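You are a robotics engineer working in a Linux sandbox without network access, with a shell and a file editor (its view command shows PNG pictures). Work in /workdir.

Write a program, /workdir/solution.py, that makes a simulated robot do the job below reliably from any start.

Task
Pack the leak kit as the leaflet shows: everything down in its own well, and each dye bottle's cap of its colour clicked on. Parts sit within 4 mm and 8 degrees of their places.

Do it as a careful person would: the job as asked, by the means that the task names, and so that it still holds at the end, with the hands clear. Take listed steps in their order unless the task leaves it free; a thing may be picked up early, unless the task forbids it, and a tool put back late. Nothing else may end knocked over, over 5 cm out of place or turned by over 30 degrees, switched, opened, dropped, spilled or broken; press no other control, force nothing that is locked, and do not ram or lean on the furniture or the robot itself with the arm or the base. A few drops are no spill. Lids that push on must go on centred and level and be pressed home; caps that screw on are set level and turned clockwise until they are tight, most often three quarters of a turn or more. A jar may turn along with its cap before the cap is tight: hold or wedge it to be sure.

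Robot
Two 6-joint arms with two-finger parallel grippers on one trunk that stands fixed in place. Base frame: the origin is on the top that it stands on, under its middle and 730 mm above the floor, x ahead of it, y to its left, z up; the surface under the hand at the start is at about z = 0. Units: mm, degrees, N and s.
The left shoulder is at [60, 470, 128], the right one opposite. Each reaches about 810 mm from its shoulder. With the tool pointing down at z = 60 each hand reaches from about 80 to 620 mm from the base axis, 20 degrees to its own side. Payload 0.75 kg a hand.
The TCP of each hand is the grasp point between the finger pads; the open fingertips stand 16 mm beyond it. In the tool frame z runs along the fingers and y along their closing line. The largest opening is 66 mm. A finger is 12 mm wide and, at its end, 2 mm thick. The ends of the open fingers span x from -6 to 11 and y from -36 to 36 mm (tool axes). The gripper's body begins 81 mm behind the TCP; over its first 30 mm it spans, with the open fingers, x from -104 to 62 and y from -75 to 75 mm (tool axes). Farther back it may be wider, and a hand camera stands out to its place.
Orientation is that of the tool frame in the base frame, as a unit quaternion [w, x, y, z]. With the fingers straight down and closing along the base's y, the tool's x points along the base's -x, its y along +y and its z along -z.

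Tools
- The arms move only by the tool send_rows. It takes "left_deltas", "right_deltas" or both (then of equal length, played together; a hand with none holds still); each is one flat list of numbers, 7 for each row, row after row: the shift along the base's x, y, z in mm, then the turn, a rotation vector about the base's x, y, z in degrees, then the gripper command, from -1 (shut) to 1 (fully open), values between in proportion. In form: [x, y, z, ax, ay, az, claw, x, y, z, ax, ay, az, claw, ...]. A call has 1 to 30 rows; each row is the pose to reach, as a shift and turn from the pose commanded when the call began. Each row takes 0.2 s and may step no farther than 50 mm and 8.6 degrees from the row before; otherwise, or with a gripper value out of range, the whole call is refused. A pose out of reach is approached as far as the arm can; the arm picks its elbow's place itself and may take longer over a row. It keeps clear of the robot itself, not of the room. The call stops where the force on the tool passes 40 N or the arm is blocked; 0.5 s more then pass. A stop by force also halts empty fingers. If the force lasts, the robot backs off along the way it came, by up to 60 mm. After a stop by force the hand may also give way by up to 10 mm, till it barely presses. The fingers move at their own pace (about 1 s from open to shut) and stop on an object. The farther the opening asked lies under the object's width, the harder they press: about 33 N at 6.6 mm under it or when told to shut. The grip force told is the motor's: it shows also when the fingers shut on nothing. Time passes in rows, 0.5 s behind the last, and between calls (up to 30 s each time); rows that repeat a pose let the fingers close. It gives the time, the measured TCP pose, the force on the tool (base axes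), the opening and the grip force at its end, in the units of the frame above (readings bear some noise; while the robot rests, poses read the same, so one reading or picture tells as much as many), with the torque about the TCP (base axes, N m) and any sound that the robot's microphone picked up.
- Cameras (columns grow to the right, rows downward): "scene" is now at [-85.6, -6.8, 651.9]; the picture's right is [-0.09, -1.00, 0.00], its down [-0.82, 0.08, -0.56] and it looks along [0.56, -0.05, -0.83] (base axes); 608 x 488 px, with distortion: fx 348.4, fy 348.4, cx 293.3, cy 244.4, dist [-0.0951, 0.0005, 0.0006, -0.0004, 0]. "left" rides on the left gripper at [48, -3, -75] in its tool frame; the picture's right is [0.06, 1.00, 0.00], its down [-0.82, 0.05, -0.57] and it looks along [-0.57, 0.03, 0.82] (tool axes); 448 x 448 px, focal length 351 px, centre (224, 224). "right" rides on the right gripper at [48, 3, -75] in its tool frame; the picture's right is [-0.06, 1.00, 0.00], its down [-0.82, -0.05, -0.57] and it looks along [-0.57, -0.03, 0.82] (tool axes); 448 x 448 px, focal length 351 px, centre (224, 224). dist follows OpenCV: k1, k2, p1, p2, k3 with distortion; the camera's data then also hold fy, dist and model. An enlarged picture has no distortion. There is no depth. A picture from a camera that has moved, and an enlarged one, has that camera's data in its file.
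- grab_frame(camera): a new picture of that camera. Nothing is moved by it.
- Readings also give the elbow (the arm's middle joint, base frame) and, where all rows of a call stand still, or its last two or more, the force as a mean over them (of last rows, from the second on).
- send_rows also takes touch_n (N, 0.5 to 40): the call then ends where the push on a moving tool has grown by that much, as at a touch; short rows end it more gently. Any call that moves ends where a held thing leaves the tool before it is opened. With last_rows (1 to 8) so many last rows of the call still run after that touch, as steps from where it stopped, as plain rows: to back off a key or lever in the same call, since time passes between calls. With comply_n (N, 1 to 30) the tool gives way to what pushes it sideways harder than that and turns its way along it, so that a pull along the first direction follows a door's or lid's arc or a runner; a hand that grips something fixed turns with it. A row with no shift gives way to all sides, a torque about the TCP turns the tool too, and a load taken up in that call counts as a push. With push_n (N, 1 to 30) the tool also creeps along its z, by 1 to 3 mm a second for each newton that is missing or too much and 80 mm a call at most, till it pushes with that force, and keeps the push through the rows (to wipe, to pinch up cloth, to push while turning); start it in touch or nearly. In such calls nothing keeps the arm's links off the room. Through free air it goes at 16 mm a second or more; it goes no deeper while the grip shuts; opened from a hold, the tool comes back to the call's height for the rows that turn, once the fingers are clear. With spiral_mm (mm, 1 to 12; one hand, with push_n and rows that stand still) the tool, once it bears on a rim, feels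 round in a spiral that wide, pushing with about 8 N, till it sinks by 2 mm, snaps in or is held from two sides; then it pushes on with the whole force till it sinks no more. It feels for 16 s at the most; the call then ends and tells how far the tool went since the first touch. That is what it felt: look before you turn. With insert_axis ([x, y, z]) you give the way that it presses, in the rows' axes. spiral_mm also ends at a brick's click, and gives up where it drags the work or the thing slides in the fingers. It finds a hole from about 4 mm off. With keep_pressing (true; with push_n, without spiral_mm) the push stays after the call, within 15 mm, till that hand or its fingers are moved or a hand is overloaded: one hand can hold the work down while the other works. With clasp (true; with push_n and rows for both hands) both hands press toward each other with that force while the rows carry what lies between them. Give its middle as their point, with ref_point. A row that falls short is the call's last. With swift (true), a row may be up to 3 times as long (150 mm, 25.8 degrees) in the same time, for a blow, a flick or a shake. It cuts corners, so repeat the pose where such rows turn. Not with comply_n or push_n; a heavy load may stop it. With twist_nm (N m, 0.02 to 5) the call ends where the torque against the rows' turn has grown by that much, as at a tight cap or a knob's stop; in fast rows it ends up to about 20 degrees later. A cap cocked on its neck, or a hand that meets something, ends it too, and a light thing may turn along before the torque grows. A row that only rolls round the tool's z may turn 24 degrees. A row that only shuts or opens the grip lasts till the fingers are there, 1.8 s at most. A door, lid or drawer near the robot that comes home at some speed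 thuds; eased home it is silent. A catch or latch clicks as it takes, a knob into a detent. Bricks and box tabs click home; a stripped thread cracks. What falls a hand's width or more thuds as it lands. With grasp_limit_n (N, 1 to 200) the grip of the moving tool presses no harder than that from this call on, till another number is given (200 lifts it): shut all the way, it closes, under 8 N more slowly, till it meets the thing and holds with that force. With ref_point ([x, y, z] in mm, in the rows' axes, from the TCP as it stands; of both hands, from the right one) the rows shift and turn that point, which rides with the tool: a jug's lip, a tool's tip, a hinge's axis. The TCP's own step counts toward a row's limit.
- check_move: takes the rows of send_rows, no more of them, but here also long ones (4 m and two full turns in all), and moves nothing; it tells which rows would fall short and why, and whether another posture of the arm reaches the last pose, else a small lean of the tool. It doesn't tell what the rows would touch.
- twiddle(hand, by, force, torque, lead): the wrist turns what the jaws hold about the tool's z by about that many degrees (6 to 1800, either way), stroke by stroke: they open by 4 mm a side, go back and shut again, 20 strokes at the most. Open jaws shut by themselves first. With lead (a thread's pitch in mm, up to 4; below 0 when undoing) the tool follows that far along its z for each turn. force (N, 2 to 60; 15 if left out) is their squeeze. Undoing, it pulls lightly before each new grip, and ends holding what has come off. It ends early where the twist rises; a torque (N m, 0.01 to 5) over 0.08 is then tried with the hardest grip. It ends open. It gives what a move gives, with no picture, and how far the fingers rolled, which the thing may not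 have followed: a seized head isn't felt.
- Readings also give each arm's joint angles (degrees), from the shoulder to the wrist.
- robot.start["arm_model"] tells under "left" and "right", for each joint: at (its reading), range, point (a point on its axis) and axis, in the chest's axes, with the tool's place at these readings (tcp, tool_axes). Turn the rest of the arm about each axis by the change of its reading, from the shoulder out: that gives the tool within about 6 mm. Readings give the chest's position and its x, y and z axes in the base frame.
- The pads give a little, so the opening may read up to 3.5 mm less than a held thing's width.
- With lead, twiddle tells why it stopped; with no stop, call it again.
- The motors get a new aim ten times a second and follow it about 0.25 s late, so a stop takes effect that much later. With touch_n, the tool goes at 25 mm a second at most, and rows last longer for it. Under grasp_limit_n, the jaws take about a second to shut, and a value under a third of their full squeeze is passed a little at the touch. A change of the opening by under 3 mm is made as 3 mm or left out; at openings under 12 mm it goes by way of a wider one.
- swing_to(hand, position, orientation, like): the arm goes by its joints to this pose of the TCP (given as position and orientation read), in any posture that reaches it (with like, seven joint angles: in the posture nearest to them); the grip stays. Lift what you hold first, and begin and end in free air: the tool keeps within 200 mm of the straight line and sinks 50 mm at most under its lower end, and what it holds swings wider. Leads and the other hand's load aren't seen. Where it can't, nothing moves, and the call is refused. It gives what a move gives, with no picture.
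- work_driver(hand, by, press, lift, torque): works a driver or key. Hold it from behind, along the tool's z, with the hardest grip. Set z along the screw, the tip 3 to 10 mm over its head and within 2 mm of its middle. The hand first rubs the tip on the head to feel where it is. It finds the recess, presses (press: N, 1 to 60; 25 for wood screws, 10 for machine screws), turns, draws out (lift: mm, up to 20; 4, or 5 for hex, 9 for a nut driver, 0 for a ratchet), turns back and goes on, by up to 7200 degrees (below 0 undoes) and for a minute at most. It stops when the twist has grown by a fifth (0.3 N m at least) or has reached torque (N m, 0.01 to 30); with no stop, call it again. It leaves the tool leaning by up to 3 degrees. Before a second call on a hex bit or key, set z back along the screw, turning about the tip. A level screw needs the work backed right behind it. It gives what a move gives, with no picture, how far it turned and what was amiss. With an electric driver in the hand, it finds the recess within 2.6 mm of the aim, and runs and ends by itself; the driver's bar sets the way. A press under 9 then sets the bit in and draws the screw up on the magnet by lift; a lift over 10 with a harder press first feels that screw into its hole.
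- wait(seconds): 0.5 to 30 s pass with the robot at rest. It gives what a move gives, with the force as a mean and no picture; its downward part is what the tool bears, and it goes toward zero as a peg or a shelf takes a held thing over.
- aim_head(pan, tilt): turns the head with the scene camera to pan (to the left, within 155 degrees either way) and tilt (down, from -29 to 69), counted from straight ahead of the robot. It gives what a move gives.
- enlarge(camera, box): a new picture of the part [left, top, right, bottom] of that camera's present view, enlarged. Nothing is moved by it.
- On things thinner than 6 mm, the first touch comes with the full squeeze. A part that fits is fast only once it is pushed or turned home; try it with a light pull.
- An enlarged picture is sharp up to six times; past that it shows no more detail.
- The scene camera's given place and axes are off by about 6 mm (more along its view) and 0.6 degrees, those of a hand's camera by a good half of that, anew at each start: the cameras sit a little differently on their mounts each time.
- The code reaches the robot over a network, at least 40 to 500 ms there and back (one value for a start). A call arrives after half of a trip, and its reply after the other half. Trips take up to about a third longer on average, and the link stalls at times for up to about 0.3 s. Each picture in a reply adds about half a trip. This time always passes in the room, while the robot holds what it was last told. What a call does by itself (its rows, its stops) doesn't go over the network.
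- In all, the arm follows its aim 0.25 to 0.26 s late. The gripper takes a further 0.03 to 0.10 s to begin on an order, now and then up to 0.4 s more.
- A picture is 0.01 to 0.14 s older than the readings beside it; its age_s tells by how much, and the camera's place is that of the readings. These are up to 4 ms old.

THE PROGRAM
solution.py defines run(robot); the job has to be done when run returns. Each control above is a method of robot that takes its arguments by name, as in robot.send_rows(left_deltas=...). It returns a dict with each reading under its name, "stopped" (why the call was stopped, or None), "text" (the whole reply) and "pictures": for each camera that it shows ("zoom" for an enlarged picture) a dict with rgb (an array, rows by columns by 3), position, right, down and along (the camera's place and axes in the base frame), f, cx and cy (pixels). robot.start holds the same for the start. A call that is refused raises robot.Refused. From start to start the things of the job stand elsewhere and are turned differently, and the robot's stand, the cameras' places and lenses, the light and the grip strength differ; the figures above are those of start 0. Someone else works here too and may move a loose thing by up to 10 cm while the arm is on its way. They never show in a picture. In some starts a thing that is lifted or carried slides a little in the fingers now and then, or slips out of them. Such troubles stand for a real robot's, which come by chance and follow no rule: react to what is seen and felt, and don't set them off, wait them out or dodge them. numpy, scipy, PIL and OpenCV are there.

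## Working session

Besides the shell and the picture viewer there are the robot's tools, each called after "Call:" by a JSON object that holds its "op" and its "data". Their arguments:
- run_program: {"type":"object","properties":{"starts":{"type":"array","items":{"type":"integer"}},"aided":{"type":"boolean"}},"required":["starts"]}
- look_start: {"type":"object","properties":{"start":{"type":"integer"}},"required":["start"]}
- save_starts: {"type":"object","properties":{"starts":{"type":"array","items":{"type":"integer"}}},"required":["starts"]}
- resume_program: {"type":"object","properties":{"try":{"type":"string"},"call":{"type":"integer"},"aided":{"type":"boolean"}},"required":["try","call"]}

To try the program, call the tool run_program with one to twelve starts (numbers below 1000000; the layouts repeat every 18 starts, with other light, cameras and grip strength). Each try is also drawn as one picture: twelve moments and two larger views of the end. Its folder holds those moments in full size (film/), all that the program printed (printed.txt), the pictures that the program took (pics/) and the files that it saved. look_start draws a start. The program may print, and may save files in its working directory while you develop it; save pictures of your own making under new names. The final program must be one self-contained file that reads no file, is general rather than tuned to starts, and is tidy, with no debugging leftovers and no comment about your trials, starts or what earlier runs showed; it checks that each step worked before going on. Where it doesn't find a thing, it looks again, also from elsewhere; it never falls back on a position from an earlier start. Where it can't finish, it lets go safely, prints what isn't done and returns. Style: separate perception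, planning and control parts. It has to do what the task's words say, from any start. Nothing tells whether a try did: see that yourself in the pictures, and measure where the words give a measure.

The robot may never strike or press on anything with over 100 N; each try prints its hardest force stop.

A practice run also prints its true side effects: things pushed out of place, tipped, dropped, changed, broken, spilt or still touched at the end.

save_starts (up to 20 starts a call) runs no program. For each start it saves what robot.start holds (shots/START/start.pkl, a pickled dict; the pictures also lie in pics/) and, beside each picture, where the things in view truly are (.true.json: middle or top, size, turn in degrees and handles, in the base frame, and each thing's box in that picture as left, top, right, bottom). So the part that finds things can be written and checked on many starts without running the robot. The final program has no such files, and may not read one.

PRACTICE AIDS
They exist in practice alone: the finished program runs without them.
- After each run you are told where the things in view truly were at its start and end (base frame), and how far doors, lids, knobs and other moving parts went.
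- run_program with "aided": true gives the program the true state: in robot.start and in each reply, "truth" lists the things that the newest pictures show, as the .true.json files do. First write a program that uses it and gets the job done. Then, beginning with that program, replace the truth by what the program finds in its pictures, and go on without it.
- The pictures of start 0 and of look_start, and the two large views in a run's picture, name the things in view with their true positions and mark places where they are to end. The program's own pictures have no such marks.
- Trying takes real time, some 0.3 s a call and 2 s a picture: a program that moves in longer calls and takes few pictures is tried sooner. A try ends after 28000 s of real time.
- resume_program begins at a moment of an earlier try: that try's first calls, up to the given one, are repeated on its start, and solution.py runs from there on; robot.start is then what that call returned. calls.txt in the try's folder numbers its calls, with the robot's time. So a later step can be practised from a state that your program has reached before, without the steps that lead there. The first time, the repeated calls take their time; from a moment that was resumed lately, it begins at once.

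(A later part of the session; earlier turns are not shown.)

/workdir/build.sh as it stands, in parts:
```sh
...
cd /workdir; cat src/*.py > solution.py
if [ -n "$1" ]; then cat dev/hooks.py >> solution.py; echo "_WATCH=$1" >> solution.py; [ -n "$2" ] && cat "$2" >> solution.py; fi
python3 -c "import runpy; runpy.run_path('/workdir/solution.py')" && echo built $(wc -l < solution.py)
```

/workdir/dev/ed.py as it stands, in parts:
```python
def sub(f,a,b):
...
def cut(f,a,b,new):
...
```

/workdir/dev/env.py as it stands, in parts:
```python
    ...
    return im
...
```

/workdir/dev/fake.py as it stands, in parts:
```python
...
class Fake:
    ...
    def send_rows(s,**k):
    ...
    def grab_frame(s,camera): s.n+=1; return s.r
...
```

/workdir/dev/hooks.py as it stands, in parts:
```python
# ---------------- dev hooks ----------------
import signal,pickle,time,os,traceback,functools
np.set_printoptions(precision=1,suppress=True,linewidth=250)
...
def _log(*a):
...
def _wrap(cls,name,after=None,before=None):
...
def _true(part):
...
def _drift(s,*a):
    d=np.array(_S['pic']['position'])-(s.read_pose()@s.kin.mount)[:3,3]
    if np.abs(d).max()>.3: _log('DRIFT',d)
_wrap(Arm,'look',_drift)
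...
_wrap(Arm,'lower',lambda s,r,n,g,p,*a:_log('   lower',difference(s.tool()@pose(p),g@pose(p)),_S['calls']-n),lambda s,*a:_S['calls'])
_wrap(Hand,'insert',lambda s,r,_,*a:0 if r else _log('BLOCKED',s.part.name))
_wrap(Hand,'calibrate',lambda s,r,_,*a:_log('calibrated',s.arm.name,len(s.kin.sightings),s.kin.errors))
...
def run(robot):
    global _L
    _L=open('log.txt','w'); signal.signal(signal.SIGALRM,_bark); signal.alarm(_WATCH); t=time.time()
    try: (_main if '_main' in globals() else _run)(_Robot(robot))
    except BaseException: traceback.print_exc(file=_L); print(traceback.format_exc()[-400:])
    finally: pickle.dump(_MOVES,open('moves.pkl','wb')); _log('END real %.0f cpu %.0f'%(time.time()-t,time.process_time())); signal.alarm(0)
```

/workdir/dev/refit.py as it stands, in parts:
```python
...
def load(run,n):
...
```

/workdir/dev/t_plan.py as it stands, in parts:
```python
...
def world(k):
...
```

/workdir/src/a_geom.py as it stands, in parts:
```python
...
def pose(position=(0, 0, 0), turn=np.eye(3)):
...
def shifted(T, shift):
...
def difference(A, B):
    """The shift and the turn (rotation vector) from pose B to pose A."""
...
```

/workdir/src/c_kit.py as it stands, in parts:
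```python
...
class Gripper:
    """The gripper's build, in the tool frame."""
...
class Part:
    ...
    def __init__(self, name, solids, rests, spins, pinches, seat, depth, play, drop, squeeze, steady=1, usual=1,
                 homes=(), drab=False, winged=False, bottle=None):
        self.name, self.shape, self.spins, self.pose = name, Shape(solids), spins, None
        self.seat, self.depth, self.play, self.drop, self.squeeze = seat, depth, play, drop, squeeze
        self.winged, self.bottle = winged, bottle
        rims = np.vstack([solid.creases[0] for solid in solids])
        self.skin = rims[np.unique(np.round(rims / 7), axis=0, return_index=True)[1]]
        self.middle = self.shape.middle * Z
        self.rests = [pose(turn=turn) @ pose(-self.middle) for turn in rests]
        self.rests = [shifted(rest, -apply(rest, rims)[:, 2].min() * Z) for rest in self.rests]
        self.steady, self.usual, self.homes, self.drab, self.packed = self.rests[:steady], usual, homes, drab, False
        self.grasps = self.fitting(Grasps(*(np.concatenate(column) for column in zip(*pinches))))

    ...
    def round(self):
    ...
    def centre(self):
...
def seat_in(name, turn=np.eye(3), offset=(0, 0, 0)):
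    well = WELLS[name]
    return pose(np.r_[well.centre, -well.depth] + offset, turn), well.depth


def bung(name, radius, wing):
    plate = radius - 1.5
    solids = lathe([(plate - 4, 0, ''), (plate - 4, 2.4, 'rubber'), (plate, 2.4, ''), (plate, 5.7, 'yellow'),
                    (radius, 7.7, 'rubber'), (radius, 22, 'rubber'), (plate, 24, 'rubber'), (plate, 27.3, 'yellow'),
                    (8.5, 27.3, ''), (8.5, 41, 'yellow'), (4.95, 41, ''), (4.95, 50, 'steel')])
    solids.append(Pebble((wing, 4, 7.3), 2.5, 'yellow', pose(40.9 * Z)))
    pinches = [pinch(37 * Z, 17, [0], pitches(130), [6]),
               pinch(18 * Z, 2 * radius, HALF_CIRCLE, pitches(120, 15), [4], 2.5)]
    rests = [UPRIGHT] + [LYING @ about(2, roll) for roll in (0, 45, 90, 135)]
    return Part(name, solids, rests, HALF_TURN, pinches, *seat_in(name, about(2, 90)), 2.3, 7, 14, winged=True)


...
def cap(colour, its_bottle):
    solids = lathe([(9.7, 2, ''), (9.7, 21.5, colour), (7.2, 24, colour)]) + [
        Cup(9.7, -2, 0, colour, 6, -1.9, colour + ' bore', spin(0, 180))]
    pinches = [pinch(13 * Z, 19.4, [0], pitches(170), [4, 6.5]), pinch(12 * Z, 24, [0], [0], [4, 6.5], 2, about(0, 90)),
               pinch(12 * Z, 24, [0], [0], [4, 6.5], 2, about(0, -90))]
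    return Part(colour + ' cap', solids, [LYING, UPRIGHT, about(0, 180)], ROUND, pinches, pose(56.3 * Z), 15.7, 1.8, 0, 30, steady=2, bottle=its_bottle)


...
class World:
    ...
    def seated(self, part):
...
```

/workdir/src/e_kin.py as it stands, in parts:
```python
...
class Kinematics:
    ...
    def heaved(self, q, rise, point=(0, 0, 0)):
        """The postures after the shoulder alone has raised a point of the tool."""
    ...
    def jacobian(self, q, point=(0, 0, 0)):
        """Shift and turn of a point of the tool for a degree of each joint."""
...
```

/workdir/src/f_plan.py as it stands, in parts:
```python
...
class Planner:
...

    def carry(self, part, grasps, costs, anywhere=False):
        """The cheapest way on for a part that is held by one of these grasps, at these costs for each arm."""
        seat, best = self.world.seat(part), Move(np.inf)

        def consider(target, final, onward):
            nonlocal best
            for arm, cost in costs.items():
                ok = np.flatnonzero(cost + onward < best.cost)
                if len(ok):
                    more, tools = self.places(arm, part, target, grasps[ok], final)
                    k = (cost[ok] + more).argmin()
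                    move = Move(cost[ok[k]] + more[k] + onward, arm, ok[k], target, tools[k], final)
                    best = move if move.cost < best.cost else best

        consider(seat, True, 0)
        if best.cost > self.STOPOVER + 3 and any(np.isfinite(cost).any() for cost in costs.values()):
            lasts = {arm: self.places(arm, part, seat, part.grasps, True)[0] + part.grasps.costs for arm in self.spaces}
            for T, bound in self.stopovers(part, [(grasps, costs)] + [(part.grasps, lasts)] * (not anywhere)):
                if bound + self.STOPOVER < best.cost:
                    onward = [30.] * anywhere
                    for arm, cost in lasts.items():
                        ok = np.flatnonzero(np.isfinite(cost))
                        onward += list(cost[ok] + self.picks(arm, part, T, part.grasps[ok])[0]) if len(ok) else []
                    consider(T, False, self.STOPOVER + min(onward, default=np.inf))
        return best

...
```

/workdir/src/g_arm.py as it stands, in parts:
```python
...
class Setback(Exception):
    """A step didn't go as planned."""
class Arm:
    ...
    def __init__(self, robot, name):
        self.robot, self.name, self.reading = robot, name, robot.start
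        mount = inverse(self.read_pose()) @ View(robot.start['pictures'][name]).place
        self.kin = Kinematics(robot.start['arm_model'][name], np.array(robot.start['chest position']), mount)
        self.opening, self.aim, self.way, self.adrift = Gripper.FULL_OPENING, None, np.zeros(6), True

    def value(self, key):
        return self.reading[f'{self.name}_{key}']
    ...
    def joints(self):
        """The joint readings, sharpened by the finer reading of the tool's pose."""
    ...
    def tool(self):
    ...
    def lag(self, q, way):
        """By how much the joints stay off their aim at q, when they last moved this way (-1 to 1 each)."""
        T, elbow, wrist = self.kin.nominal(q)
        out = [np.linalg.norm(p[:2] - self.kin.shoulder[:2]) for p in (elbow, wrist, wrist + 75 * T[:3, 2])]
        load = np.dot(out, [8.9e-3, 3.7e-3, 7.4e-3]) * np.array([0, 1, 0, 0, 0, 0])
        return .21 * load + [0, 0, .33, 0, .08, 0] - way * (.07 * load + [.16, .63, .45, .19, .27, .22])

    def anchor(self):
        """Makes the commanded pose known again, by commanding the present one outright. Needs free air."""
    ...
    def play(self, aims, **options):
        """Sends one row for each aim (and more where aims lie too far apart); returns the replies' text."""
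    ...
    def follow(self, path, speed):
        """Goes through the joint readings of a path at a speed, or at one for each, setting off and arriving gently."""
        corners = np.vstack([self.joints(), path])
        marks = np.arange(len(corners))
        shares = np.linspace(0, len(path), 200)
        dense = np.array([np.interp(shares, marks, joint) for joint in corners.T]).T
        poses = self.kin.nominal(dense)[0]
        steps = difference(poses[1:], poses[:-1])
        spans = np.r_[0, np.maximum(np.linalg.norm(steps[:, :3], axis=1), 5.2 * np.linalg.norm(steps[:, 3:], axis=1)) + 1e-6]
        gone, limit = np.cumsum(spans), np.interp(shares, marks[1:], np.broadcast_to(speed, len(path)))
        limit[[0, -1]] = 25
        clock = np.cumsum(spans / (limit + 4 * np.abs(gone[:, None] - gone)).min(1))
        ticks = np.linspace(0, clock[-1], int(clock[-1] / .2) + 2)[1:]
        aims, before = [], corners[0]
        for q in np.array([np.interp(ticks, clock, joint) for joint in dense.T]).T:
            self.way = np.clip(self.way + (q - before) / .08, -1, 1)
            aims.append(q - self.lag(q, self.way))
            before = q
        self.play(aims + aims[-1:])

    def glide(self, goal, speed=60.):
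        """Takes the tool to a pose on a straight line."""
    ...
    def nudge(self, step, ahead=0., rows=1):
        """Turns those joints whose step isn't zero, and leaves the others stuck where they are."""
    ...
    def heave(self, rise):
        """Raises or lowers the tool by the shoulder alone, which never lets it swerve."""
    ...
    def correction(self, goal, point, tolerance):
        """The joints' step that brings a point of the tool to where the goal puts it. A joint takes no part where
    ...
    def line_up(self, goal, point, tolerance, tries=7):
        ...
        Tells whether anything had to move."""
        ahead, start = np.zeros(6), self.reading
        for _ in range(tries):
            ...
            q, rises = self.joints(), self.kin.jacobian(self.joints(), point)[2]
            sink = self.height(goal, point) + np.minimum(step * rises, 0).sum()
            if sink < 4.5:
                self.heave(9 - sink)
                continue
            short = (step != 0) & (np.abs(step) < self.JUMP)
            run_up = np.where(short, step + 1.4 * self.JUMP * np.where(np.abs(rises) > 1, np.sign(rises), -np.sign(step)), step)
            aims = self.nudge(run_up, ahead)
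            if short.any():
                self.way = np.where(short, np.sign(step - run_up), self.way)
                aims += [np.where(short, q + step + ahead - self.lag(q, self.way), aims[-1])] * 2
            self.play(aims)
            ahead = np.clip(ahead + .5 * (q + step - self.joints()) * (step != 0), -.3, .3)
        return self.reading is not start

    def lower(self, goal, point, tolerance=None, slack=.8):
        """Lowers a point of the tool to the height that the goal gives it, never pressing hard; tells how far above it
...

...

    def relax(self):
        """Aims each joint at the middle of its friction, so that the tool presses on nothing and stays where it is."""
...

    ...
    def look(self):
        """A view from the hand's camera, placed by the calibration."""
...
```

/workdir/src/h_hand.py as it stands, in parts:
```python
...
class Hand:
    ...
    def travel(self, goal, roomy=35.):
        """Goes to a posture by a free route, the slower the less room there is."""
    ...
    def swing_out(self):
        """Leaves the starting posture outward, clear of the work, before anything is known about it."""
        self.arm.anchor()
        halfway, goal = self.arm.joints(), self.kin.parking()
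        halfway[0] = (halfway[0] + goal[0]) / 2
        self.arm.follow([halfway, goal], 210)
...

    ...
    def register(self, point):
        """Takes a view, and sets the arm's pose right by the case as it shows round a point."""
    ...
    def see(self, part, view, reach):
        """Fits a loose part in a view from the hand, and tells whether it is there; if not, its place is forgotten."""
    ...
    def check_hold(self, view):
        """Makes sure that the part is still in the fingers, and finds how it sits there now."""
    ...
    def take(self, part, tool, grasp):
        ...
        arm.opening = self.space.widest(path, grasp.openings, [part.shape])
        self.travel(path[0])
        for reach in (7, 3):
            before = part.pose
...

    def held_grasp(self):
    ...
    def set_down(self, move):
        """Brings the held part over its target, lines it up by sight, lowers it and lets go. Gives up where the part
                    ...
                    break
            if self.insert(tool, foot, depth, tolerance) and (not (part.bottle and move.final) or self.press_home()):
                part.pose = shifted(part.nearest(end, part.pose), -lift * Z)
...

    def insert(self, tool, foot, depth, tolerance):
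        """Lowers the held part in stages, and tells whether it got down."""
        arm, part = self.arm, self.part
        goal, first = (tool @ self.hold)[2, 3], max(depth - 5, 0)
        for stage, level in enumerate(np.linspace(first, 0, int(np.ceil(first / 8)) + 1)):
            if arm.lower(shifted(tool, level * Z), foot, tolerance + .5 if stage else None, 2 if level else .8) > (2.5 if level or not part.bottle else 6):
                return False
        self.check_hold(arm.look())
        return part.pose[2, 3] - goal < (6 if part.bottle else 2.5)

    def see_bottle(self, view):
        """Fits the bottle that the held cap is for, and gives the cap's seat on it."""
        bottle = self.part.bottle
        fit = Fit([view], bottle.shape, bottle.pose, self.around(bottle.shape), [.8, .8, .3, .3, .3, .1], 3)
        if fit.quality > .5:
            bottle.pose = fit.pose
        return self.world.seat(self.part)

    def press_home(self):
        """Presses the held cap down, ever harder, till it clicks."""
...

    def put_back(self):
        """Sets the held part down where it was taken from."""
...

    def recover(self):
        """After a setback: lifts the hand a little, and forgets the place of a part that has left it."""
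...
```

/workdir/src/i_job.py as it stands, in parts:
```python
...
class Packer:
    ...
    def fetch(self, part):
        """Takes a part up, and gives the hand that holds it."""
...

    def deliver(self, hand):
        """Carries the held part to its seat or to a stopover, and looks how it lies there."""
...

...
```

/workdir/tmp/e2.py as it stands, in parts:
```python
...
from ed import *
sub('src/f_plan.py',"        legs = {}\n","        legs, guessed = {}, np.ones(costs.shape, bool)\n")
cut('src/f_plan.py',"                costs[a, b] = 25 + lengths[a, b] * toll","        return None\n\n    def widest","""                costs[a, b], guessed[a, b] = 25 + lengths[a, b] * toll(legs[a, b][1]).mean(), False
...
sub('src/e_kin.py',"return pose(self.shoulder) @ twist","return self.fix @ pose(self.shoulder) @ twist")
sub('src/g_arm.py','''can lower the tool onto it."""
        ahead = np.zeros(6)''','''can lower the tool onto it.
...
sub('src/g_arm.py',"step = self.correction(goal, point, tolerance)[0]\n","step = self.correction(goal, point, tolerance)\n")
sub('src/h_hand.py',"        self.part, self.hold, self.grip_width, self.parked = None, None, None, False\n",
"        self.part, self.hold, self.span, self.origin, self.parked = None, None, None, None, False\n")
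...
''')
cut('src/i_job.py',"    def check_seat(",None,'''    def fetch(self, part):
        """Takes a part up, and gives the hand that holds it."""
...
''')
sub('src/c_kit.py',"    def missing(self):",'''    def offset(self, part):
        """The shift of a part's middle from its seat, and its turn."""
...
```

Call:
{"op": "resume_program", "data": {"try": "016_start7", "call": 123, "aided": true}}

```text
start 7: the program ran to its end; ended at 232 s after 26 calls; force stops 0; side effects: kit bung wide is still touched; picture: runs/018_start7/film.png
truly, at the start (base frame, mm): widest drain bung middle [638.0, 416.0, 37.0], turned -55.0 degrees; wide drain bung middle [282.0, -174.0, 28.0], turned 146.0 degrees; narrow drain bung middle [309.0, 353.0, 37.0], turned 11.0 degrees; narrowest drain bung middle [595.0, -172.0, 37.0], turned 7.0 degrees; dye bottle middle [465.0, 386.0, 48.0], turned 21.0 degrees; dye bottle middle [364.0, -115.0, 48.0], turned 46.0 degrees; dye bottle middle [422.0, 281.0, 48.0], turned 124.0 degrees; sniffer bell middle [323.0, -294.0, 38.0], turned -24.0 degrees; pressure gauge middle [545.0, -312.0, 25.0], turned 175.0 degrees; smoke pellet pack middle [492.0, 471.0, 30.0], turned -6.0 degrees; purple torch middle [605.0, -60.0, 31.0], turned 90.0 degrees; long listening rod middle [605.0, 95.0, 26.0], turned 90.0 degrees; short listening rod middle [606.0, 250.0, 26.0], turned 90.0 degrees; bottle cap middle [638.0, -314.0, 22.0], turned 159.0 degrees; bottle cap middle [650.0, 347.0, 22.0], turned 119.0 degrees; bottle cap middle [391.0, -301.0, 22.0], turned -164.0 degrees
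truly, at the end (base frame, mm): widest drain bung middle [375.0, -37.0, 49.0], turned -90.0 degrees; wide drain bung middle [373.0, 30.0, 47.0], turned 91.0 degrees; narrow drain bung middle [309.0, 353.0, 37.0], turned 11.0 degrees; dye bottle middle [465.0, 386.0, 48.0], turned 21.0 degrees; dye bottle middle [364.0, -115.0, 48.0], turned 46.0 degrees; dye bottle middle [422.0, 281.0, 48.0], turned 124.0 degrees; sniffer bell middle [323.0, -294.0, 38.0], turned -24.0 degrees; pressure gauge middle [545.0, -312.0, 25.0], turned 175.0 degrees; smoke pellet pack middle [492.0, 471.0, 30.0], turned -6.0 degrees; long listening rod middle [605.0, 95.0, 26.0], turned 90.0 degrees; short listening rod middle [606.0, 250.0, 26.0], turned 90.0 degrees; bottle cap middle [638.0, -314.0, 22.0], turned 159.0 degrees; bottle cap middle [650.0, 347.0, 22.0], turned 119.0 degrees; bottle cap middle [391.0, -301.0, 22.0], turned -164.0 degrees; leak kit case middle [433.0, 80.0, 29.0], turned 90.0 degrees; leak kit job board middle [485.0, 80.0, 16.0], turned 90.0 degrees
[372.3, 29.0, 74.4]
tang [372.2, 28.8, 73.5] 11.7 ([373.0, 29.0, 55.0], 1)
in [371.7, 27.9, 70.1] 11.7 ([372.0, 28.0, 51.0], 1)
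in [371.0, 26.7, 69.7] 11.7 ([372.0, 27.0, 51.0], 1)
in [370.6, 26.3, 69.7] 12.0 ([371.0, 27.0, 51.0], 1)
back [370.9, 26.7, 69.5] 11.7 ([372.0, 27.0, 51.0], 1)
open [370.9, 26.8, 68.9] 36.8 ([372.0, 27.0, 51.0], 1)
up [372.0, 28.3, 122.8] 36.8 ([372.0, 27.0, 51.0], 1)
shut [372.4, 28.6, 122.3] 0.0 ([372.0, 27.0, 51.0], 1)
down [372.6, 29.2, 89.9] 0.0 ([372.0, 28.0, 49.0], 1)
down [372.7, 29.6, 89.3] 0.0 ([372.0, 28.0, 49.0], 2)
down [373.2, 31.1, 87.3] 0.0 ([372.0, 29.0, 48.0], 3)
down [373.5, 31.8, 85.4] 0.0 ([373.0, 30.0, 47.0], 4)
down [374.0, 32.2, 84.7] 0.0 ([373.0, 30.0, 47.0], 4)
```

```bash
cd /workdir; cat > solution.py <<'EOF'
import numpy as np, cv2
def run(robot):
    def go(tag,rows,g,**k):
        r=robot.send_rows(right_deltas=[v for p in rows for v in (*p,0,0,0,g)],**k)
        t=[(t['centre'],t['tilt'],t['foot_top_z']) for t in robot.grab_frame(camera='right')['truth'] if t['name'].startswith('wide')]
        print(tag,r['right_position'],*t[1:],*t[:'W' in tag])
    u=np.array([.53,.85,0]); v=np.array([-.85,.53,0]); o=0*u; z=np.array([0,0,1.])
    go('openW',[o]*2,.1)
    go('up',[20*z,40*z,55*z],.1)
    go('shut',[o]*3,-1)
    go('down',[-15*z,-30*z,-30*z],-1)
    go('up',[30*z]*2,-1)
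    go('down',[-20*z,-40*z,-40*z],-1)
    go('up',[40*z]*2,-1)
    go('down',[-20*z,-40*z,-55*z,-55*z],-1)
    go('upW',[30*z,55*z],-1)
EOF
```

```text
(no output)
```

Call:
{"op": "resume_program", "data": {"try": "016_start7", "call": 123, "aided": true}}

```text
start 7: the program ran to its end; ended at 226 s after 18 calls; force stops 0; side effects: none; picture: runs/019_start7/film.png
truly, at the start (base frame, mm): widest drain bung middle [638.0, 416.0, 37.0], turned -55.0 degrees; wide drain bung middle [282.0, -174.0, 28.0], turned 146.0 degrees; narrow drain bung middle [309.0, 353.0, 37.0], turned 11.0 degrees; narrowest drain bung middle [595.0, -172.0, 37.0], turned 7.0 degrees; dye bottle middle [465.0, 386.0, 48.0], turned 21.0 degrees; dye bottle middle [364.0, -115.0, 48.0], turned 46.0 degrees; dye bottle middle [422.0, 281.0, 48.0], turned 124.0 degrees; sniffer bell middle [323.0, -294.0, 38.0], turned -24.0 degrees; pressure gauge middle [545.0, -312.0, 25.0], turned 175.0 degrees; smoke pellet pack middle [492.0, 471.0, 30.0], turned -6.0 degrees; purple torch middle [605.0, -60.0, 31.0], turned 90.0 degrees; long listening rod middle [605.0, 95.0, 26.0], turned 90.0 degrees; short listening rod middle [606.0, 250.0, 26.0], turned 90.0 degrees; bottle cap middle [638.0, -314.0, 22.0], turned 159.0 degrees; bottle cap middle [650.0, 347.0, 22.0], turned 119.0 degrees; bottle cap middle [391.0, -301.0, 22.0], turned -164.0 degrees
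truly, at the end (base frame, mm): widest drain bung middle [374.0, -37.0, 49.0], turned -90.0 degrees; wide drain bung middle [372.0, 30.0, 49.0], turned 91.0 degrees; narrow drain bung middle [309.0, 353.0, 37.0], turned 11.0 degrees; dye bottle middle [465.0, 386.0, 48.0], turned 21.0 degrees; dye bottle middle [364.0, -115.0, 48.0], turned 46.0 degrees; dye bottle middle [422.0, 281.0, 48.0], turned 124.0 degrees; sniffer bell middle [323.0, -294.0, 38.0], turned -24.0 degrees; pressure gauge middle [545.0, -312.0, 25.0], turned 175.0 degrees; smoke pellet pack middle [492.0, 471.0, 30.0], turned -6.0 degrees; long listening rod middle [605.0, 95.0, 26.0], turned 90.0 degrees; short listening rod middle [606.0, 250.0, 26.0], turned 90.0 degrees; bottle cap middle [638.0, -314.0, 22.0], turned 159.0 degrees; bottle cap middle [650.0, 347.0, 22.0], turned 119.0 degrees; leak kit case middle [433.0, 80.0, 29.0], turned 90.0 degrees; leak kit job board middle [485.0, 80.0, 16.0], turned 90.0 degrees; leaflet middle [185.0, 86.0, 133.0], turned 88.0 degrees
openW [371.9, 29.0, 72.0] ([374.0, 29.0, 54.0], 1, [29.0, 80.0]) ([374.0, -37.0, 49.0], 0, [24.0, 74.0])
up [371.4, 27.9, 123.3] ([374.0, 29.0, 54.0], 1, [29.0, 80.0])
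shut [371.8, 27.9, 121.9] ([374.0, 29.0, 54.0], 1, [29.0, 80.0])
down [371.9, 28.0, 91.8] ([374.0, 30.0, 51.0], 2, [25.0, 76.0])
up [372.5, 28.5, 123.1] ([374.0, 30.0, 51.0], 2, [25.0, 76.0])
down [373.4, 30.1, 87.6] ([374.0, 31.0, 48.0], 5, [21.0, 76.0])
up [371.8, 28.2, 122.7] ([373.0, 30.0, 49.0], 1, [24.0, 75.0])
down [373.6, 30.3, 82.3] ([373.0, 31.0, 46.0], 5, [18.0, 73.0])
upW [372.1, 29.1, 124.3] ([372.0, 30.0, 49.0], 0, [24.0, 74.0]) ([374.0, -37.0, 49.0], 0, [24.0, 74.0])
```

```bash
cd /workdir/dev; cat > v.py <<'EOF'
from env import *
class Rob: pass
r=Rob(); r.start=pickle.load(open('/workdir/shots/7/start.pkl','rb')); A={h:Arm(r,h) for h in('left','right')}
rows=[]
for run in sys.argv[1:]:
    M=pickle.load(open(glob.glob(f'/workdir/runs/{run}*/moves.pkl')[0],'rb'))
    first=next((int(l.split('#')[1].split()[0]) for l in open(glob.glob(f'/workdir/runs/{run}*/log.txt')[0]) if 'BLOCKED' in l and run.startswith('016')),1e9)
    for m in M:
        a=A[m['h']]; e=m['q']-m['a']-a.lag(m['q'],m['way']); d=m['q']-m['q0']
        if m['call']<first-4 or m['n']>5 or d[1]<-.3: rows.append(np.r_[e,d,m['way'],m['a']-m['a0'],a.lag(m['q'],0*e)[1]/.21,m['h']=='left',m['n'],len(rows)*0+hash(run)%100])
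R=np.array(rows); print(len(R))
for j in range(6):
    for s in(1,-1):
        out=''
        for lo,hi in((.1,1),(1,4),(4,400)):
            k=(R[:,12+j]==s)&(R[:,6+j]*s>lo)&(R[:,6+j]*s<=hi)&(np.abs(R[:,18+j])>1e-6)
            out+='  [%g] n%3d %5.2f +-%.2f'%(lo,k.sum(),R[k,j].mean(),R[k,j].std()) if k.sum()>2 else ' '*24
        print(j,s,out)
for s in(1,-1):
  for u in np.unique(R[:,27]):
    for h in(0,1):
      k=(R[:,13]==s)&(R[:,7]*s>.5)&(R[:,27]==u)&(R[:,25]==h)
      if k.sum()>3: print(s,u,h,k.sum(),'%.2f +-%.2f'%(R[k,1].mean(),R[k,1].std()),'slope vs load %.3f'%np.polyfit(R[k,24],R[k,1],1)[0],R[k,24].mean())
EOF
timeout 200 python3 v.py 016_start7 016_start10
```

```text
418
0 1   [0.1] n 10  0.04 +-0.12  [1] n 11  0.01 +-0.12  [4] n 26  0.05 +-0.12
0 -1   [0.1] n 13 -0.04 +-0.11  [1] n  7 -0.08 +-0.08  [4] n 23 -0.14 +-0.20
1 1   [0.1] n 37 -0.42 +-0.39  [1] n 64 -0.33 +-0.33  [4] n 32 -0.07 +-0.24
1 -1   [0.1] n 50  0.03 +-0.49  [1] n100 -0.17 +-0.29  [4] n 21 -0.05 +-0.19
2 1   [0.1] n  9  0.37 +-0.62  [1] n 17  0.33 +-0.60  [4] n 34  0.01 +-0.32
2 -1   [0.1] n  3  0.64 +-0.65  [1] n 11 -0.08 +-0.47  [4] n 30  0.10 +-0.41
3 1   [0.1] n 27  0.07 +-0.17  [1] n 11  0.16 +-0.14  [4] n 22 -0.07 +-0.21
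3 -1   [0.1] n 26 -0.12 +-0.14  [1] n  5 -0.04 +-0.15  [4] n 21 -0.04 +-0.17
4 1   [0.1] n 14 -0.16 +-0.20  [1] n  8 -0.14 +-0.28  [4] n 25 -0.08 +-0.27
4 -1   [0.1] n 14 -0.17 +-0.17  [1] n 17 -0.16 +-0.28  [4] n 41 -0.18 +-0.27
5 1   [0.1] n  6 -0.12 +-0.16  [1] n  7  0.09 +-0.26  [4] n 27 -0.03 +-0.26
5 -1   [0.1] n  8 -0.04 +-0.22  [1] n  4  0.15 +-0.07  [4] n 28 -0.11 +-0.24
1 1.0 0 46 -0.51 +-0.29 slope vs load -0.144 8.117199830560397
1 1.0 1 11 -0.07 +-0.13 slope vs load -0.037 7.4013713803867
1 31.0 0 37 -0.36 +-0.38 slope vs load -0.212 6.9528243264832295
1 31.0 1 26 0.05 +-0.21 slope vs load -0.041 7.236058650991756
-1 1.0 0 72 -0.25 +-0.23 slope vs load -0.082 8.142287916592771
-1 1.0 1 7 -0.12 +-0.09 slope vs load 0.027 5.293357446424593
-1 31.0 0 58 -0.01 +-0.44 slope vs load -0.010 7.027738594494348
-1 31.0 1 26 -0.15 +-0.24 slope vs load -0.021 6.905626987005473
```

```bash
cd /workdir/dev; cat > v.py <<'EOF'
from env import *
class Rob: pass
r=Rob(); r.start=pickle.load(open('/workdir/shots/7/start.pkl','rb')); A={h:Arm(r,h) for h in('left','right')}
seqs=[]
for run in sys.argv[1:]:
    M=pickle.load(open(glob.glob(f'/workdir/runs/{run}*/moves.pkl')[0],'rb'))
    L=open(glob.glob(f'/workdir/runs/{run}*/log.txt')[0]).read().split('\n')
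    contact=set(); inset=False; k=0
    for l in L:
        if ' SET ' in l: inset=True
        if ' TAKE ' in l: inset=False
        if 'line' in l: k=0
        if 'lower' in l and inset:
            c=int(l.split('#')[1].split()[0]); n=int(l.split()[-1]); k+=1
            if k>1: contact|=set(range(c-n+1,c+1))
    for h in A:
        S=[]
        for m in M:
            if m['h']==h and m['call'] not in contact:
                a=A[h]; e=m['q']-m['a']-a.lag(m['q'],m['way']); d=m['q']-m['q0']
                ok=(np.abs(m['way'])==1)&(np.abs(m['a']-m['a0'])>1e-6)&((np.abs(d)>.05)|(m['n']>3))
                S.append((e,m['way'],ok,d,m['q'],m['call']))
        seqs.append(S)
for w in(0,.15,.3,.45,.6,.8,1):
    E=[[] for j in range(6)]
    for S in seqs:
        t=np.zeros((2,6))
        for e,way,ok,d,q,c in S:
            for j in np.flatnonzero(ok):
                i=int(way[j]>0); E[j].append(e[j]-t[i,j]); t[i,j]+=w*(e[j]-t[i,j])
    print(w,[round(float(np.sqrt(np.mean(np.square(x)))),3) for x in E],[len(x) for x in E])
S=seqs[1]
print(' '.join('%d:%+.1f/%.0f%s'%(c,e[1],q[1],'v' if way[1]>0 else '^') for e,way,ok,d,q,c in S[:75] if ok[1]))
print(' '.join('%d:%+.1f/%+.1f%s'%(c,e[2],d[2],'v' if way[2]>0 else '^') for e,way,ok,d,q,c in S[:175] if ok[2]))
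EOF
timeout 200 python3 v.py 016_start7 016_start10
```

```text
Traceback (most recent call last):
  File "/workdir/dev/v.py", line 14, in <module>
    c=int(l.split('#')[1].split()[0]); n=int(l.split()[-1]); k+=1
          ~~~~~~~~~~~~^^^
IndexError: list index out of range
```

```bash
cd /workdir/dev; sed -i "s/if 'lower' in l and inset:/if 'lower [' in l and inset:/" v.py; timeout 200 python3 v.py 016_start7 016_start10
```

```text
0 [0.155, 0.611, 0.739, 0.184, 0.405, 0.231] [156, 495, 279, 370, 398, 119]
0.15 [0.141, 0.294, 0.37, 0.178, 0.281, 0.235] [156, 495, 279, 370, 398, 119]
0.3 [0.14, 0.293, 0.376, 0.184, 0.289, 0.243] [156, 495, 279, 370, 398, 119]
0.45 [0.143, 0.298, 0.39, 0.192, 0.3, 0.252] [156, 495, 279, 370, 398, 119]
0.6 [0.148, 0.306, 0.407, 0.2, 0.313, 0.265] [156, 495, 279, 370, 398, 119]
0.8 [0.158, 0.322, 0.436, 0.215, 0.335, 0.288] [156, 495, 279, 370, 398, 119]
1 [0.172, 0.346, 0.474, 0.235, 0.364, 0.319] [156, 495, 279, 370, 398, 119]
4:+0.2/-16^ 46:-0.0/19v 49:-0.3/43v 51:+0.2/24^ 54:-0.5/37v 56:-0.5/45v 58:-0.2/32^ 60:+0.1/40v 65:+0.2/-16^ 96:-0.1/4v 100:-0.0/6v 104:+0.0/7v 106:-0.1/5^ 108:-0.5/47v 115:-0.5/49v 124:-0.0/48^ 126:-0.8/48v 127:-0.4/48v 128:-0.4/49v 134:+1.5/50^ 136:+0.1/48^ 139:-0.0/49v 144:-0.4/48^ 146:-0.2/47^ 148:-0.3/46^ 154:+0.4/45^ 157:-0.3/46v 164:-0.1/45^ 168:-0.2/44^ 171:-0.6/45v 173:-0.5/45v 177:+0.1/44^ 180:-0.5/43^ 189:-0.4/44v 190:-0.4/44v 191:-0.4/44v 195:-0.2/43^ 202:-0.2/44v 206:-0.4/43^ 209:-0.3/42^
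4:-0.2/+60.8v 46:+0.0/-16.3^ 49:+0.2/-52.4^ 51:-0.1/+43.8v 54:+0.4/-18.3^ 56:+0.6/-22.2^ 58:+0.4/+20.8v 60:-0.4/-5.2^ 65:-0.2/+50.1v 96:+0.2/+4.4v 98:+0.1/+7.7v 100:+0.0/+0.3v 108:+1.0/-75.2^ 110:+0.6/+0.4v 111:+1.2/-0.1^ 112:+1.0/+0.2v 113:-0.3/-1.9^ 147:+1.0/+2.7v 149:+0.6/+1.4v 152:+0.6/+0.5v 155:+0.2/+1.3v 166:+0.3/+1.0v 179:+1.3/+1.9v 208:+1.1/+2.1v 274:+0.3/-1.1^ 280:+1.0/+1.5v 282:+0.7/-0.2v 294:+0.3/+1.6v 296:+0.3/-0.2v 300:+0.5/-0.5^ 325:+0.7/+2.8v 355:-0.3/-0.8^ 360:+0.0/-9.7^ 362:-0.3/+5.9v 364:+0.8/+1.6v 372:+1.0/-7.1^
```

```bash
cd /workdir/dev; cat >> v.py <<'EOF'
print()
for S,h in zip(seqs,['left','right']*2):
    a=A[h]; print(h)
    for k in range(0,len(S),60):
        W=S[k:k+60]; e=np.array([s[0] for s in W]); ok=np.array([s[2] for s in W]); m=(e*ok).sum(0)/np.maximum(ok.sum(0),1); q=np.median([s[4] for s in W],0)
        print(W[0][5],m,q.round(),(a.kin.jacobian(q)@m))
EOF
timeout 200 python3 v.py 016_start7 016_start10 | sed -n '11,$p'
```

```text
left
2 [-0.03 -0.1   0.08 -0.08 -0.15 -0.15] [23. 33. 86. 56. 54. 81.] [ 0.39  0.53  0.31  0.08 -0.27 -0.01]
right
4 [ 0.01 -0.14  0.37 -0.01 -0.14 -0.07] [ 55.  45.  48.   7.  79. 147.] [-0.48 -0.64 -0.62 -0.08  0.03  0.05]
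186 [ 0.   -0.23  0.69 -0.02 -0.23 -0.02] [ 56.  42.  52.   7.  73. 149.] [-0.91 -1.42 -1.53 -0.2   0.11 -0.  ]
296 [ 0.11 -0.26  0.36 -0.05 -0.25 -0.02] [ 56.  41.  54.   6.  71. 150.] [-1.06  0.2   0.68  0.09 -0.13  0.12]
397 [-0.04 -0.51  0.81 -0.06 -0.53  0.  ] [ 56.  43.  49.   6.  76. 147.] [ 0.14 -1.08  0.83  0.16 -0.18 -0.1 ]
480 [ 0.06 -0.54  0.75 -0.01 -0.51  0.03] [ 56.  44.  50.   7.  76. 146.] [-0.79 -0.32  1.46  0.24 -0.17 -0.04]
569 [ 0.06 -0.54  0.77 -0.02 -0.43 -0.08] [ 55.  42.  53.   8.  72. 146.] [-1.07 -0.72  1.26  0.14 -0.15  0.08]
647 [ 0.   -0.55  0.91 -0.07 -0.53  0.  ] [ 55.  40.  55.   9.  71. 145.] [-0.56 -1.37  0.54  0.09 -0.16 -0.07]
719 [-0.01 -0.52  0.83 -0.11 -0.45  0.02] [ 55.  41.  54.   9.  71. 144.] [-0.33 -1.41  0.65  0.04 -0.17 -0.09]
798 [ 0.   -0.51  0.96 -0.09 -0.76 -0.09] [ 55.  40.  54.   9.  71. 145.] [-0.12 -0.92  0.02  0.19 -0.28 -0.02]
870 [ 0.   -0.64  1.03 -0.08 -0.63  0.  ] [ 55.  40.  54.   9.  71. 145.] [-0.52 -1.4   0.84  0.15 -0.21 -0.09]
939 [ 0.    0.    0.   -0.22 -0.63  0.  ] [ 55.  40.  54.   9.  71. 145.] [ 1.9   1.25  0.43  0.38 -0.54 -0.08]
left
2 [-0.06 -0.02 -0.08 -0.01 -0.11 -0.04] [46. 32. 77. -2. 68. 59.] [ 0.98 -0.17  0.6  -0.14 -0.15  0.02]
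230 [-0.12 -0.09  0.2  -0.07 -0.25 -0.07] [ 57.  44.  49.  10.  67. 147.] [ 1.42  0.65 -0.01 -0.08 -0.17  0.08]
right
4 [-0.01 -0.   -0.07  0.03 -0.04  0.01] [42. 17. 96. -2. 68. 41.] [ 0.4   0.34  0.36  0.09 -0.06 -0.03]
322 [-0.02  0.24  0.04 -0.08 -0.1  -0.1 ] [ 53.  35.  65.   2.  72. 139.] [ 0.37 -0.28 -2.43 -0.19  0.03  0.09]
418 [-0.05  0.21  0.31  0.   -0.1  -0.04] [ 51.  33.  72.   9.  61. 132.] [-0.41 -1.3  -3.7  -0.33  0.25 -0.03]
525 [ 0.05 -0.25  0.54 -0.05 -0.16  0.03] [ 50.  31.  74.  13.  60. 125.] [-1.36 -1.27 -0.73 -0.14  0.05 -0.  ]
623 [ 0.   -0.84  0.33 -0.09 -0.36 -0.17] [ 50.  31.  77.  14.  58. 123.] [ 0.49 -0.02  6.25  0.59 -0.69  0.11]
700 [ 0.12 -0.82  0.76 -0.07 -0.15 -0.03] [ 50.  31.  76.  16.  59. 120.] [-2.36 -1.39  3.33  0.1  -0.2   0.13]
777 [ 0.22 -0.82  0.   -0.05  0.05  0.33] [ 50.  30.  77.  16.  57. 123.] [-1.33  1.54  7.7   0.56 -0.41 -0.06]
853 [ 0.19 -0.84 -0.14 -0.1   0.09  0.18] [ 49.  30.  78.  18.  57. 120.] [-0.66  1.68  8.58  0.62 -0.58  0.09]
```

```bash
cd /workdir/dev; cat > /workdir/tmp/e3.py <<'EOF'
import sys; sys.path.insert(0,'/workdir/dev')
from ed import *
sub('src/c_kit.py',"""    return pose(np.r_[well.centre, -well.depth] + offset, turn), well.depth""","""    depth = well.depth + 2.1  # the cut goes on a little into the yellow layer
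    return pose(np.r_[well.centre, -depth] + offset, turn), depth""")
sub('src/c_kit.py',"2.3, 7, 14, winged=True)","2.3, 0, 14, winged=True, pushes=(6, 10, 10, 14))")
sub('src/c_kit.py',"winged=False, bottle=None):","winged=False, pushes=(3, 4), bottle=None):")
sub('src/c_kit.py',"self.winged, self.bottle = winged, bottle","self.winged, self.pushes, self.bottle = winged, pushes, bottle")
sub('src/c_kit.py',"steady=2, bottle=its_bottle)","steady=2,\n                pushes=(6, 12, 18, 24, 30), bottle=its_bottle)")
sub('src/g_arm.py',"        self.opening, self.aim, self.way, self.adrift = Gripper.FULL_OPENING, None, np.zeros(6), True\n",
"        self.opening, self.aim, self.way, self.adrift = Gripper.FULL_OPENING, None, np.zeros(6), True\n        self.trim = np.zeros((2, 6))  # what each joint's lag has been found to differ by, going back and going on\n")
sub('src/g_arm.py',"""        return .21 * load + [0, 0, .33, 0, .08, 0] - way * (.07 * load + [.16, .63, .45, .19, .27, .22])
""","""        sag, friction = .21 * load + [0, 0, .33, 0, 0, 0], .07 * load + [.16, .63, .45, .19, .27, .22]
        return sag - way * friction + ((1 - way) * self.trim[0] + (1 + way) * self.trim[1]) / 2

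    def note_lag(self, moved):
        \"\"\"Learns from where these joints have come to rest in free air.\"\"\"
        q = self.joints()
        self.trim += .3 * np.clip(q - self.aim - self.lag(q, self.way), -1, 1) * moved * (self.way == [[-1], [1]])
""")
sub('src/g_arm.py',"        self.play(aims + aims[-1:])\n","        self.play(aims + aims[-1:])\n        self.note_lag(np.ptp(corners, axis=0) > 1)\n")
sub('src/g_arm.py',"        ahead, start = np.zeros(6), self.reading","        start = self.reading")
sub('src/g_arm.py',"""            sink = self.height(goal, point) + np.minimum(step * rises, 0).sum()
            if sink < 4.5:
                self.heave(9 - sink)
                continue
""","""            lowest = self.height(goal, point) + np.minimum(step * rises - (step != 0) * self.JUMP * np.abs(rises), 0).sum()
            if lowest < 3:
                self.heave(6 - lowest)
                continue
""")
sub('src/g_arm.py',"aims = self.nudge(run_up, ahead)","aims = self.nudge(run_up)")
sub('src/g_arm.py',"q + step + ahead - self.lag(q, self.way), aims[-1])","q + step - self.lag(q, self.way), aims[-1])")
sub('src/g_arm.py',"            ahead = np.clip(ahead + .5 * (q + step - self.joints()) * (step != 0), -.3, .3)\n","            self.note_lag(step != 0)\n")
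cut('src/g_arm.py',"    def lower(","    def relax(",'''    def lower(self, goal, point, slack=1.):
        """Lowers a point of the tool by the shoulder to the height that the goal gives it, never pressing hard; tells
        how far above that it stays."""
        for ahead in (0, .25, .5):
            height, q = self.height(goal, point), self.joints()
            if height < slack:
                break
            self.play(self.nudge(self.kin.heaved(q, -height, point) - q, ahead, int(height / 4) + 1))
        return self.height(goal, point)

    def sink(self, goal, point, tolerance):
        """Takes a point of the tool straight down to where the goal puts it; tells how far above that it stays."""
        self.play(self.nudge(self.correction(goal, point, tolerance), rows=2))
        return self.height(goal, point)

    def press(self, force, point):
        """Presses straight down with a point of the tool, by aiming past the joints as far as they give under that
        force (N); returns the reply's text."""
        q, self.way = self.joints(), SHOULDER
        give = np.degrees(-force * np.degrees(self.kin.jacobian(q, point)[2]) / 1000 / self.STIFFNESS)
        return self.play([q + give - self.lag(q, self.way)] * 3)

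''')
cut('src/h_hand.py',"    def insert(","    def see_bottle(",'''    def insert(self, tool, foot, depth, tolerance):
        """Lowers the held part till its foot is in and then on, pressing where it sticks; tells whether it got down."""
        arm, part = self.arm, self.part
        goal, first = (tool @ self.hold)[2, 3], max(depth - 5, 0)
        if arm.lower(shifted(tool, first * Z), foot, 2 if first else 1) > 2.5:
            return False
        for level in np.linspace(first, 0, int(np.ceil(first / 8)) + 1)[1:]:
            if arm.sink(shifted(tool, level * Z), foot, tolerance + .5) > 3:
                break
        for force in part.pushes if first else ():
            if part.bottle is None and arm.height(tool, foot) < 1 or 'click' in arm.press(force, foot):
                break
        if part.bottle:
            arm.relax()
        self.check_hold(arm.look())
        return part.pose[2, 3] - goal < (depth - 8 if part.winged and first else 2.5)

''')
cut('src/h_hand.py',"    def press_home(","    def put_back(","")
sub('src/h_hand.py'," and (not (part.bottle and move.final) or self.press_home()):",":")
sub('src/f_plan.py',"        consider(seat, True, 0)\n","        if not aside:\n            consider(seat, True, 0)\n")
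sub('src/f_plan.py',"costs, anywhere=False):","costs, aside=False):")
sub('src/f_plan.py',"(not anywhere)","(not aside)")
sub('src/f_plan.py',"[30.] * anywhere","[30.] * aside")
cut('src/i_job.py',"    def deliver(","\n\ndef run(",'''    def deliver(self, hand, aside=False):
        """Carries the held part to its seat or to a stopover, and looks how it lies there."""
        part, costs = hand.part, {hand.arm.name: np.zeros(1)}
        for _ in range(4):
            move = self.planner.carry(part, hand.held_grasp(), costs, aside)
            if move.arm is None:
                move = self.planner.carry(part, hand.held_grasp(), costs, True)
            if hand.put_back() if move.arm is None else hand.set_down(move):
                part.packed = hand.see(part, hand.register(part.centre()), 4) and self.world.seated(part)
                return
        raise Setback('it keeps shifting in the fingers')

    def holder(self):
        return next((hand for hand in self.hands.values() if hand.part), None)

    def pack(self, part):
        for _ in range(7):
            try:
                if self.holder():
                    self.deliver(self.holder(), aside=True)
                elif not part.packed:
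                    self.deliver(self.fetch(part))
            except Setback as setback:
                print(f'{part.name}: {setback}')
                for hand in self.hands.values():
                    hand.recover()
''')
sub('src/h_hand.py',"        self.travel(path[0])\n","        arm.anchor()\n        self.travel(path[0])\n")
sub('dev/hooks.py',"    if np.abs(d).max()>.3: _log('DRIFT',d)","    if np.abs(d).max()>2.5: _log('DRIFT',d)")
sub('dev/hooks.py',"_wrap(Hand,'insert',lambda s,r,_,*a:0 if r else _log('BLOCKED',s.part.name))","""_wrap(Arm,'sink',lambda s,r,n,g,p,*a:_log('   sink',difference(s.tool()@pose(p),g@pose(p))))
_wrap(Arm,'press',lambda s,r,T,f,p:_log('   press',f,difference(s.tool()@pose(p),T@pose(p))),lambda s,*a:s.tool())
def _blocked(s,r,_,*a):
    if not r:
        _log('BLOCKED',s.part.name,_true(s.part)); _S['blk']=_S.get('blk',0)+1
        if _S['blk']>globals().get('_BLK',14): raise SystemExit('too many blocks')
_wrap(Hand,'insert',_blocked)""")
sub('dev/hooks.py',"print(traceback.format_exc()[-400:])","print(traceback.format_exc()[-300:] if not isinstance(sys.exc_info()[1],SystemExit) else sys.exc_info()[1])")
sub('dev/hooks.py',"import signal,","import sys,signal,")
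EOF
python3 /workdir/tmp/e3.py; cd /workdir; ./build.sh 1700
```

```text
built 2120
```

Call:
{"op": "run_program", "data": {"starts": [7,10], "aided": true}}

```text
start 7: the program ran to its end; ended at 1295 s after 946 calls; force stops 0; side effects: kit rod long is still touched; kit rod long does not stay where it was left; picture: runs/020_start7/film.png
truly, at the start (base frame, mm): widest drain bung middle [638.0, 416.0, 37.0], turned -55.0 degrees; wide drain bung middle [282.0, -174.0, 28.0], turned 146.0 degrees; narrow drain bung middle [309.0, 353.0, 37.0], turned 11.0 degrees; narrowest drain bung middle [595.0, -172.0, 37.0], turned 7.0 degrees; dye bottle middle [465.0, 386.0, 48.0], turned 21.0 degrees; dye bottle middle [364.0, -115.0, 48.0], turned 46.0 degrees; dye bottle middle [422.0, 281.0, 48.0], turned 124.0 degrees; sniffer bell middle [323.0, -294.0, 38.0], turned -24.0 degrees; pressure gauge middle [545.0, -312.0, 25.0], turned 175.0 degrees; smoke pellet pack middle [492.0, 471.0, 30.0], turned -6.0 degrees; purple torch middle [605.0, -60.0, 31.0], turned 90.0 degrees; long listening rod middle [605.0, 95.0, 26.0], turned 90.0 degrees; short listening rod middle [606.0, 250.0, 26.0], turned 90.0 degrees; bottle cap middle [638.0, -314.0, 22.0], turned 159.0 degrees; bottle cap middle [650.0, 347.0, 22.0], turned 119.0 degrees; bottle cap middle [391.0, -301.0, 22.0], turned -164.0 degrees
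truly, at the end (base frame, mm): widest drain bung middle [374.0, -42.0, 57.0], turned -89.0 degrees; wide drain bung middle [375.0, 25.0, 54.0], turned 90.0 degrees; narrow drain bung middle [374.0, 81.0, 55.0], turned 91.0 degrees; narrowest drain bung middle [375.0, 127.0, 53.0], turned 90.0 degrees; dye bottle middle [465.0, 386.0, 48.0], turned 21.0 degrees; dye bottle middle [364.0, -115.0, 48.0], turned 46.0 degrees; dye bottle middle [422.0, 281.0, 48.0], turned 124.0 degrees; sniffer bell middle [373.0, 189.0, 53.0], turned 80.0 degrees; pressure gauge middle [439.0, 119.0, 42.0], turned 91.0 degrees; smoke pellet pack middle [439.0, 199.0, 43.0], turned -90.0 degrees; purple torch middle [605.0, -60.0, 31.0], turned 90.0 degrees; long listening rod middle [490.0, 146.0, 56.0], turned 91.0 degrees; short listening rod middle [606.0, 250.0, 26.0], turned 90.0 degrees; bottle cap middle [638.0, -314.0, 22.0], turned 159.0 degrees; bottle cap middle [650.0, 347.0, 22.0], turned 119.0 degrees; bottle cap middle [391.0, -301.0, 22.0], turned -164.0 degrees
narrow bung: stopped in row 1 (left hand): the held thing left the tool; the commanded pose is now the measured one
watchdog

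start 10: the program ran to its end; ended at 1120 s after 877 calls; force stops 0; side effects: kit dye red is still touched; picture: runs/020_start10/film.png
truly, at the start (base frame, mm): widest drain bung middle [549.0, 168.0, 37.0], turned -18.0 degrees; wide drain bung middle [365.0, -300.0, 37.0], turned 90.0 degrees; narrow drain bung middle [273.0, 210.0, 25.0], turned 40.0 degrees; narrowest drain bung middle [457.0, -343.0, 37.0], turned 171.0 degrees; dye bottle middle [345.0, 319.0, 48.0], turned 64.0 degrees; dye bottle middle [284.0, -322.0, 36.0], turned -119.0 degrees; dye bottle middle [331.0, 199.0, 48.0], turned 170.0 degrees; sniffer bell middle [624.0, -460.0, 38.0], turned -24.0 degrees; pressure gauge middle [476.0, -466.0, 25.0], turned -14.0 degrees; smoke pellet pack middle [607.0, 282.0, 30.0], turned 82.0 degrees; purple torch middle [605.0, -210.0, 31.0], turned 90.0 degrees; long listening rod middle [605.0, -55.0, 26.0], turned 90.0 degrees; short listening rod middle [605.0, 100.0, 26.0], turned 90.0 degrees; bottle cap middle [655.0, -134.0, 22.0], turned -106.0 degrees; bottle cap middle [507.0, 260.0, 22.0], turned 70.0 degrees; bottle cap middle [541.0, -258.0, 22.0], turned 94.0 degrees
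truly, at the end (base frame, mm): widest drain bung middle [372.0, -187.0, 49.0], turned -94.0 degrees; wide drain bung middle [375.0, -121.0, 49.0], turned 91.0 degrees; narrow drain bung middle [374.0, -64.0, 50.0], turned 90.0 degrees; narrowest drain bung middle [374.0, -18.0, 49.0], turned -90.0 degrees; dye bottle middle [345.0, 319.0, 48.0], turned 64.0 degrees; dye bottle middle [442.0, -141.0, 82.0], turned -178.0 degrees; dye bottle middle [439.0, -96.0, 56.0], turned -78.0 degrees; sniffer bell middle [375.0, 46.0, 52.0], turned 96.0 degrees; pressure gauge middle [439.0, -24.0, 40.0], turned 90.0 degrees; smoke pellet pack middle [439.0, 53.0, 42.0], turned -91.0 degrees; purple torch middle [497.0, -155.0, 41.0], turned 90.0 degrees; long listening rod middle [485.0, 0.0, 41.0], turned 90.0 degrees; short listening rod middle [517.0, 1.0, 41.0], turned 90.0 degrees; bottle cap middle [509.0, 260.0, 22.0], turned -17.0 degrees; bottle cap middle [543.0, -258.0, 22.0], turned 7.0 degrees; leak kit case middle [434.0, -70.0, 29.0], turned 90.0 degrees
red bottle: it does not go in
deliver(self.holder(), aside=True)
    ~~~~~~~~~~~~^^^^^^^^^^^^^^^^^^^^^^^^^^^
  File "solution.py", line 2062, in new
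    t=time.process_time(); pre=before(s,*a,**k) if before else None
                               ~~~~~~^^^^^^^^^^
TypeError: <lambda>() got an unexpected keyword argument 'aside'
```

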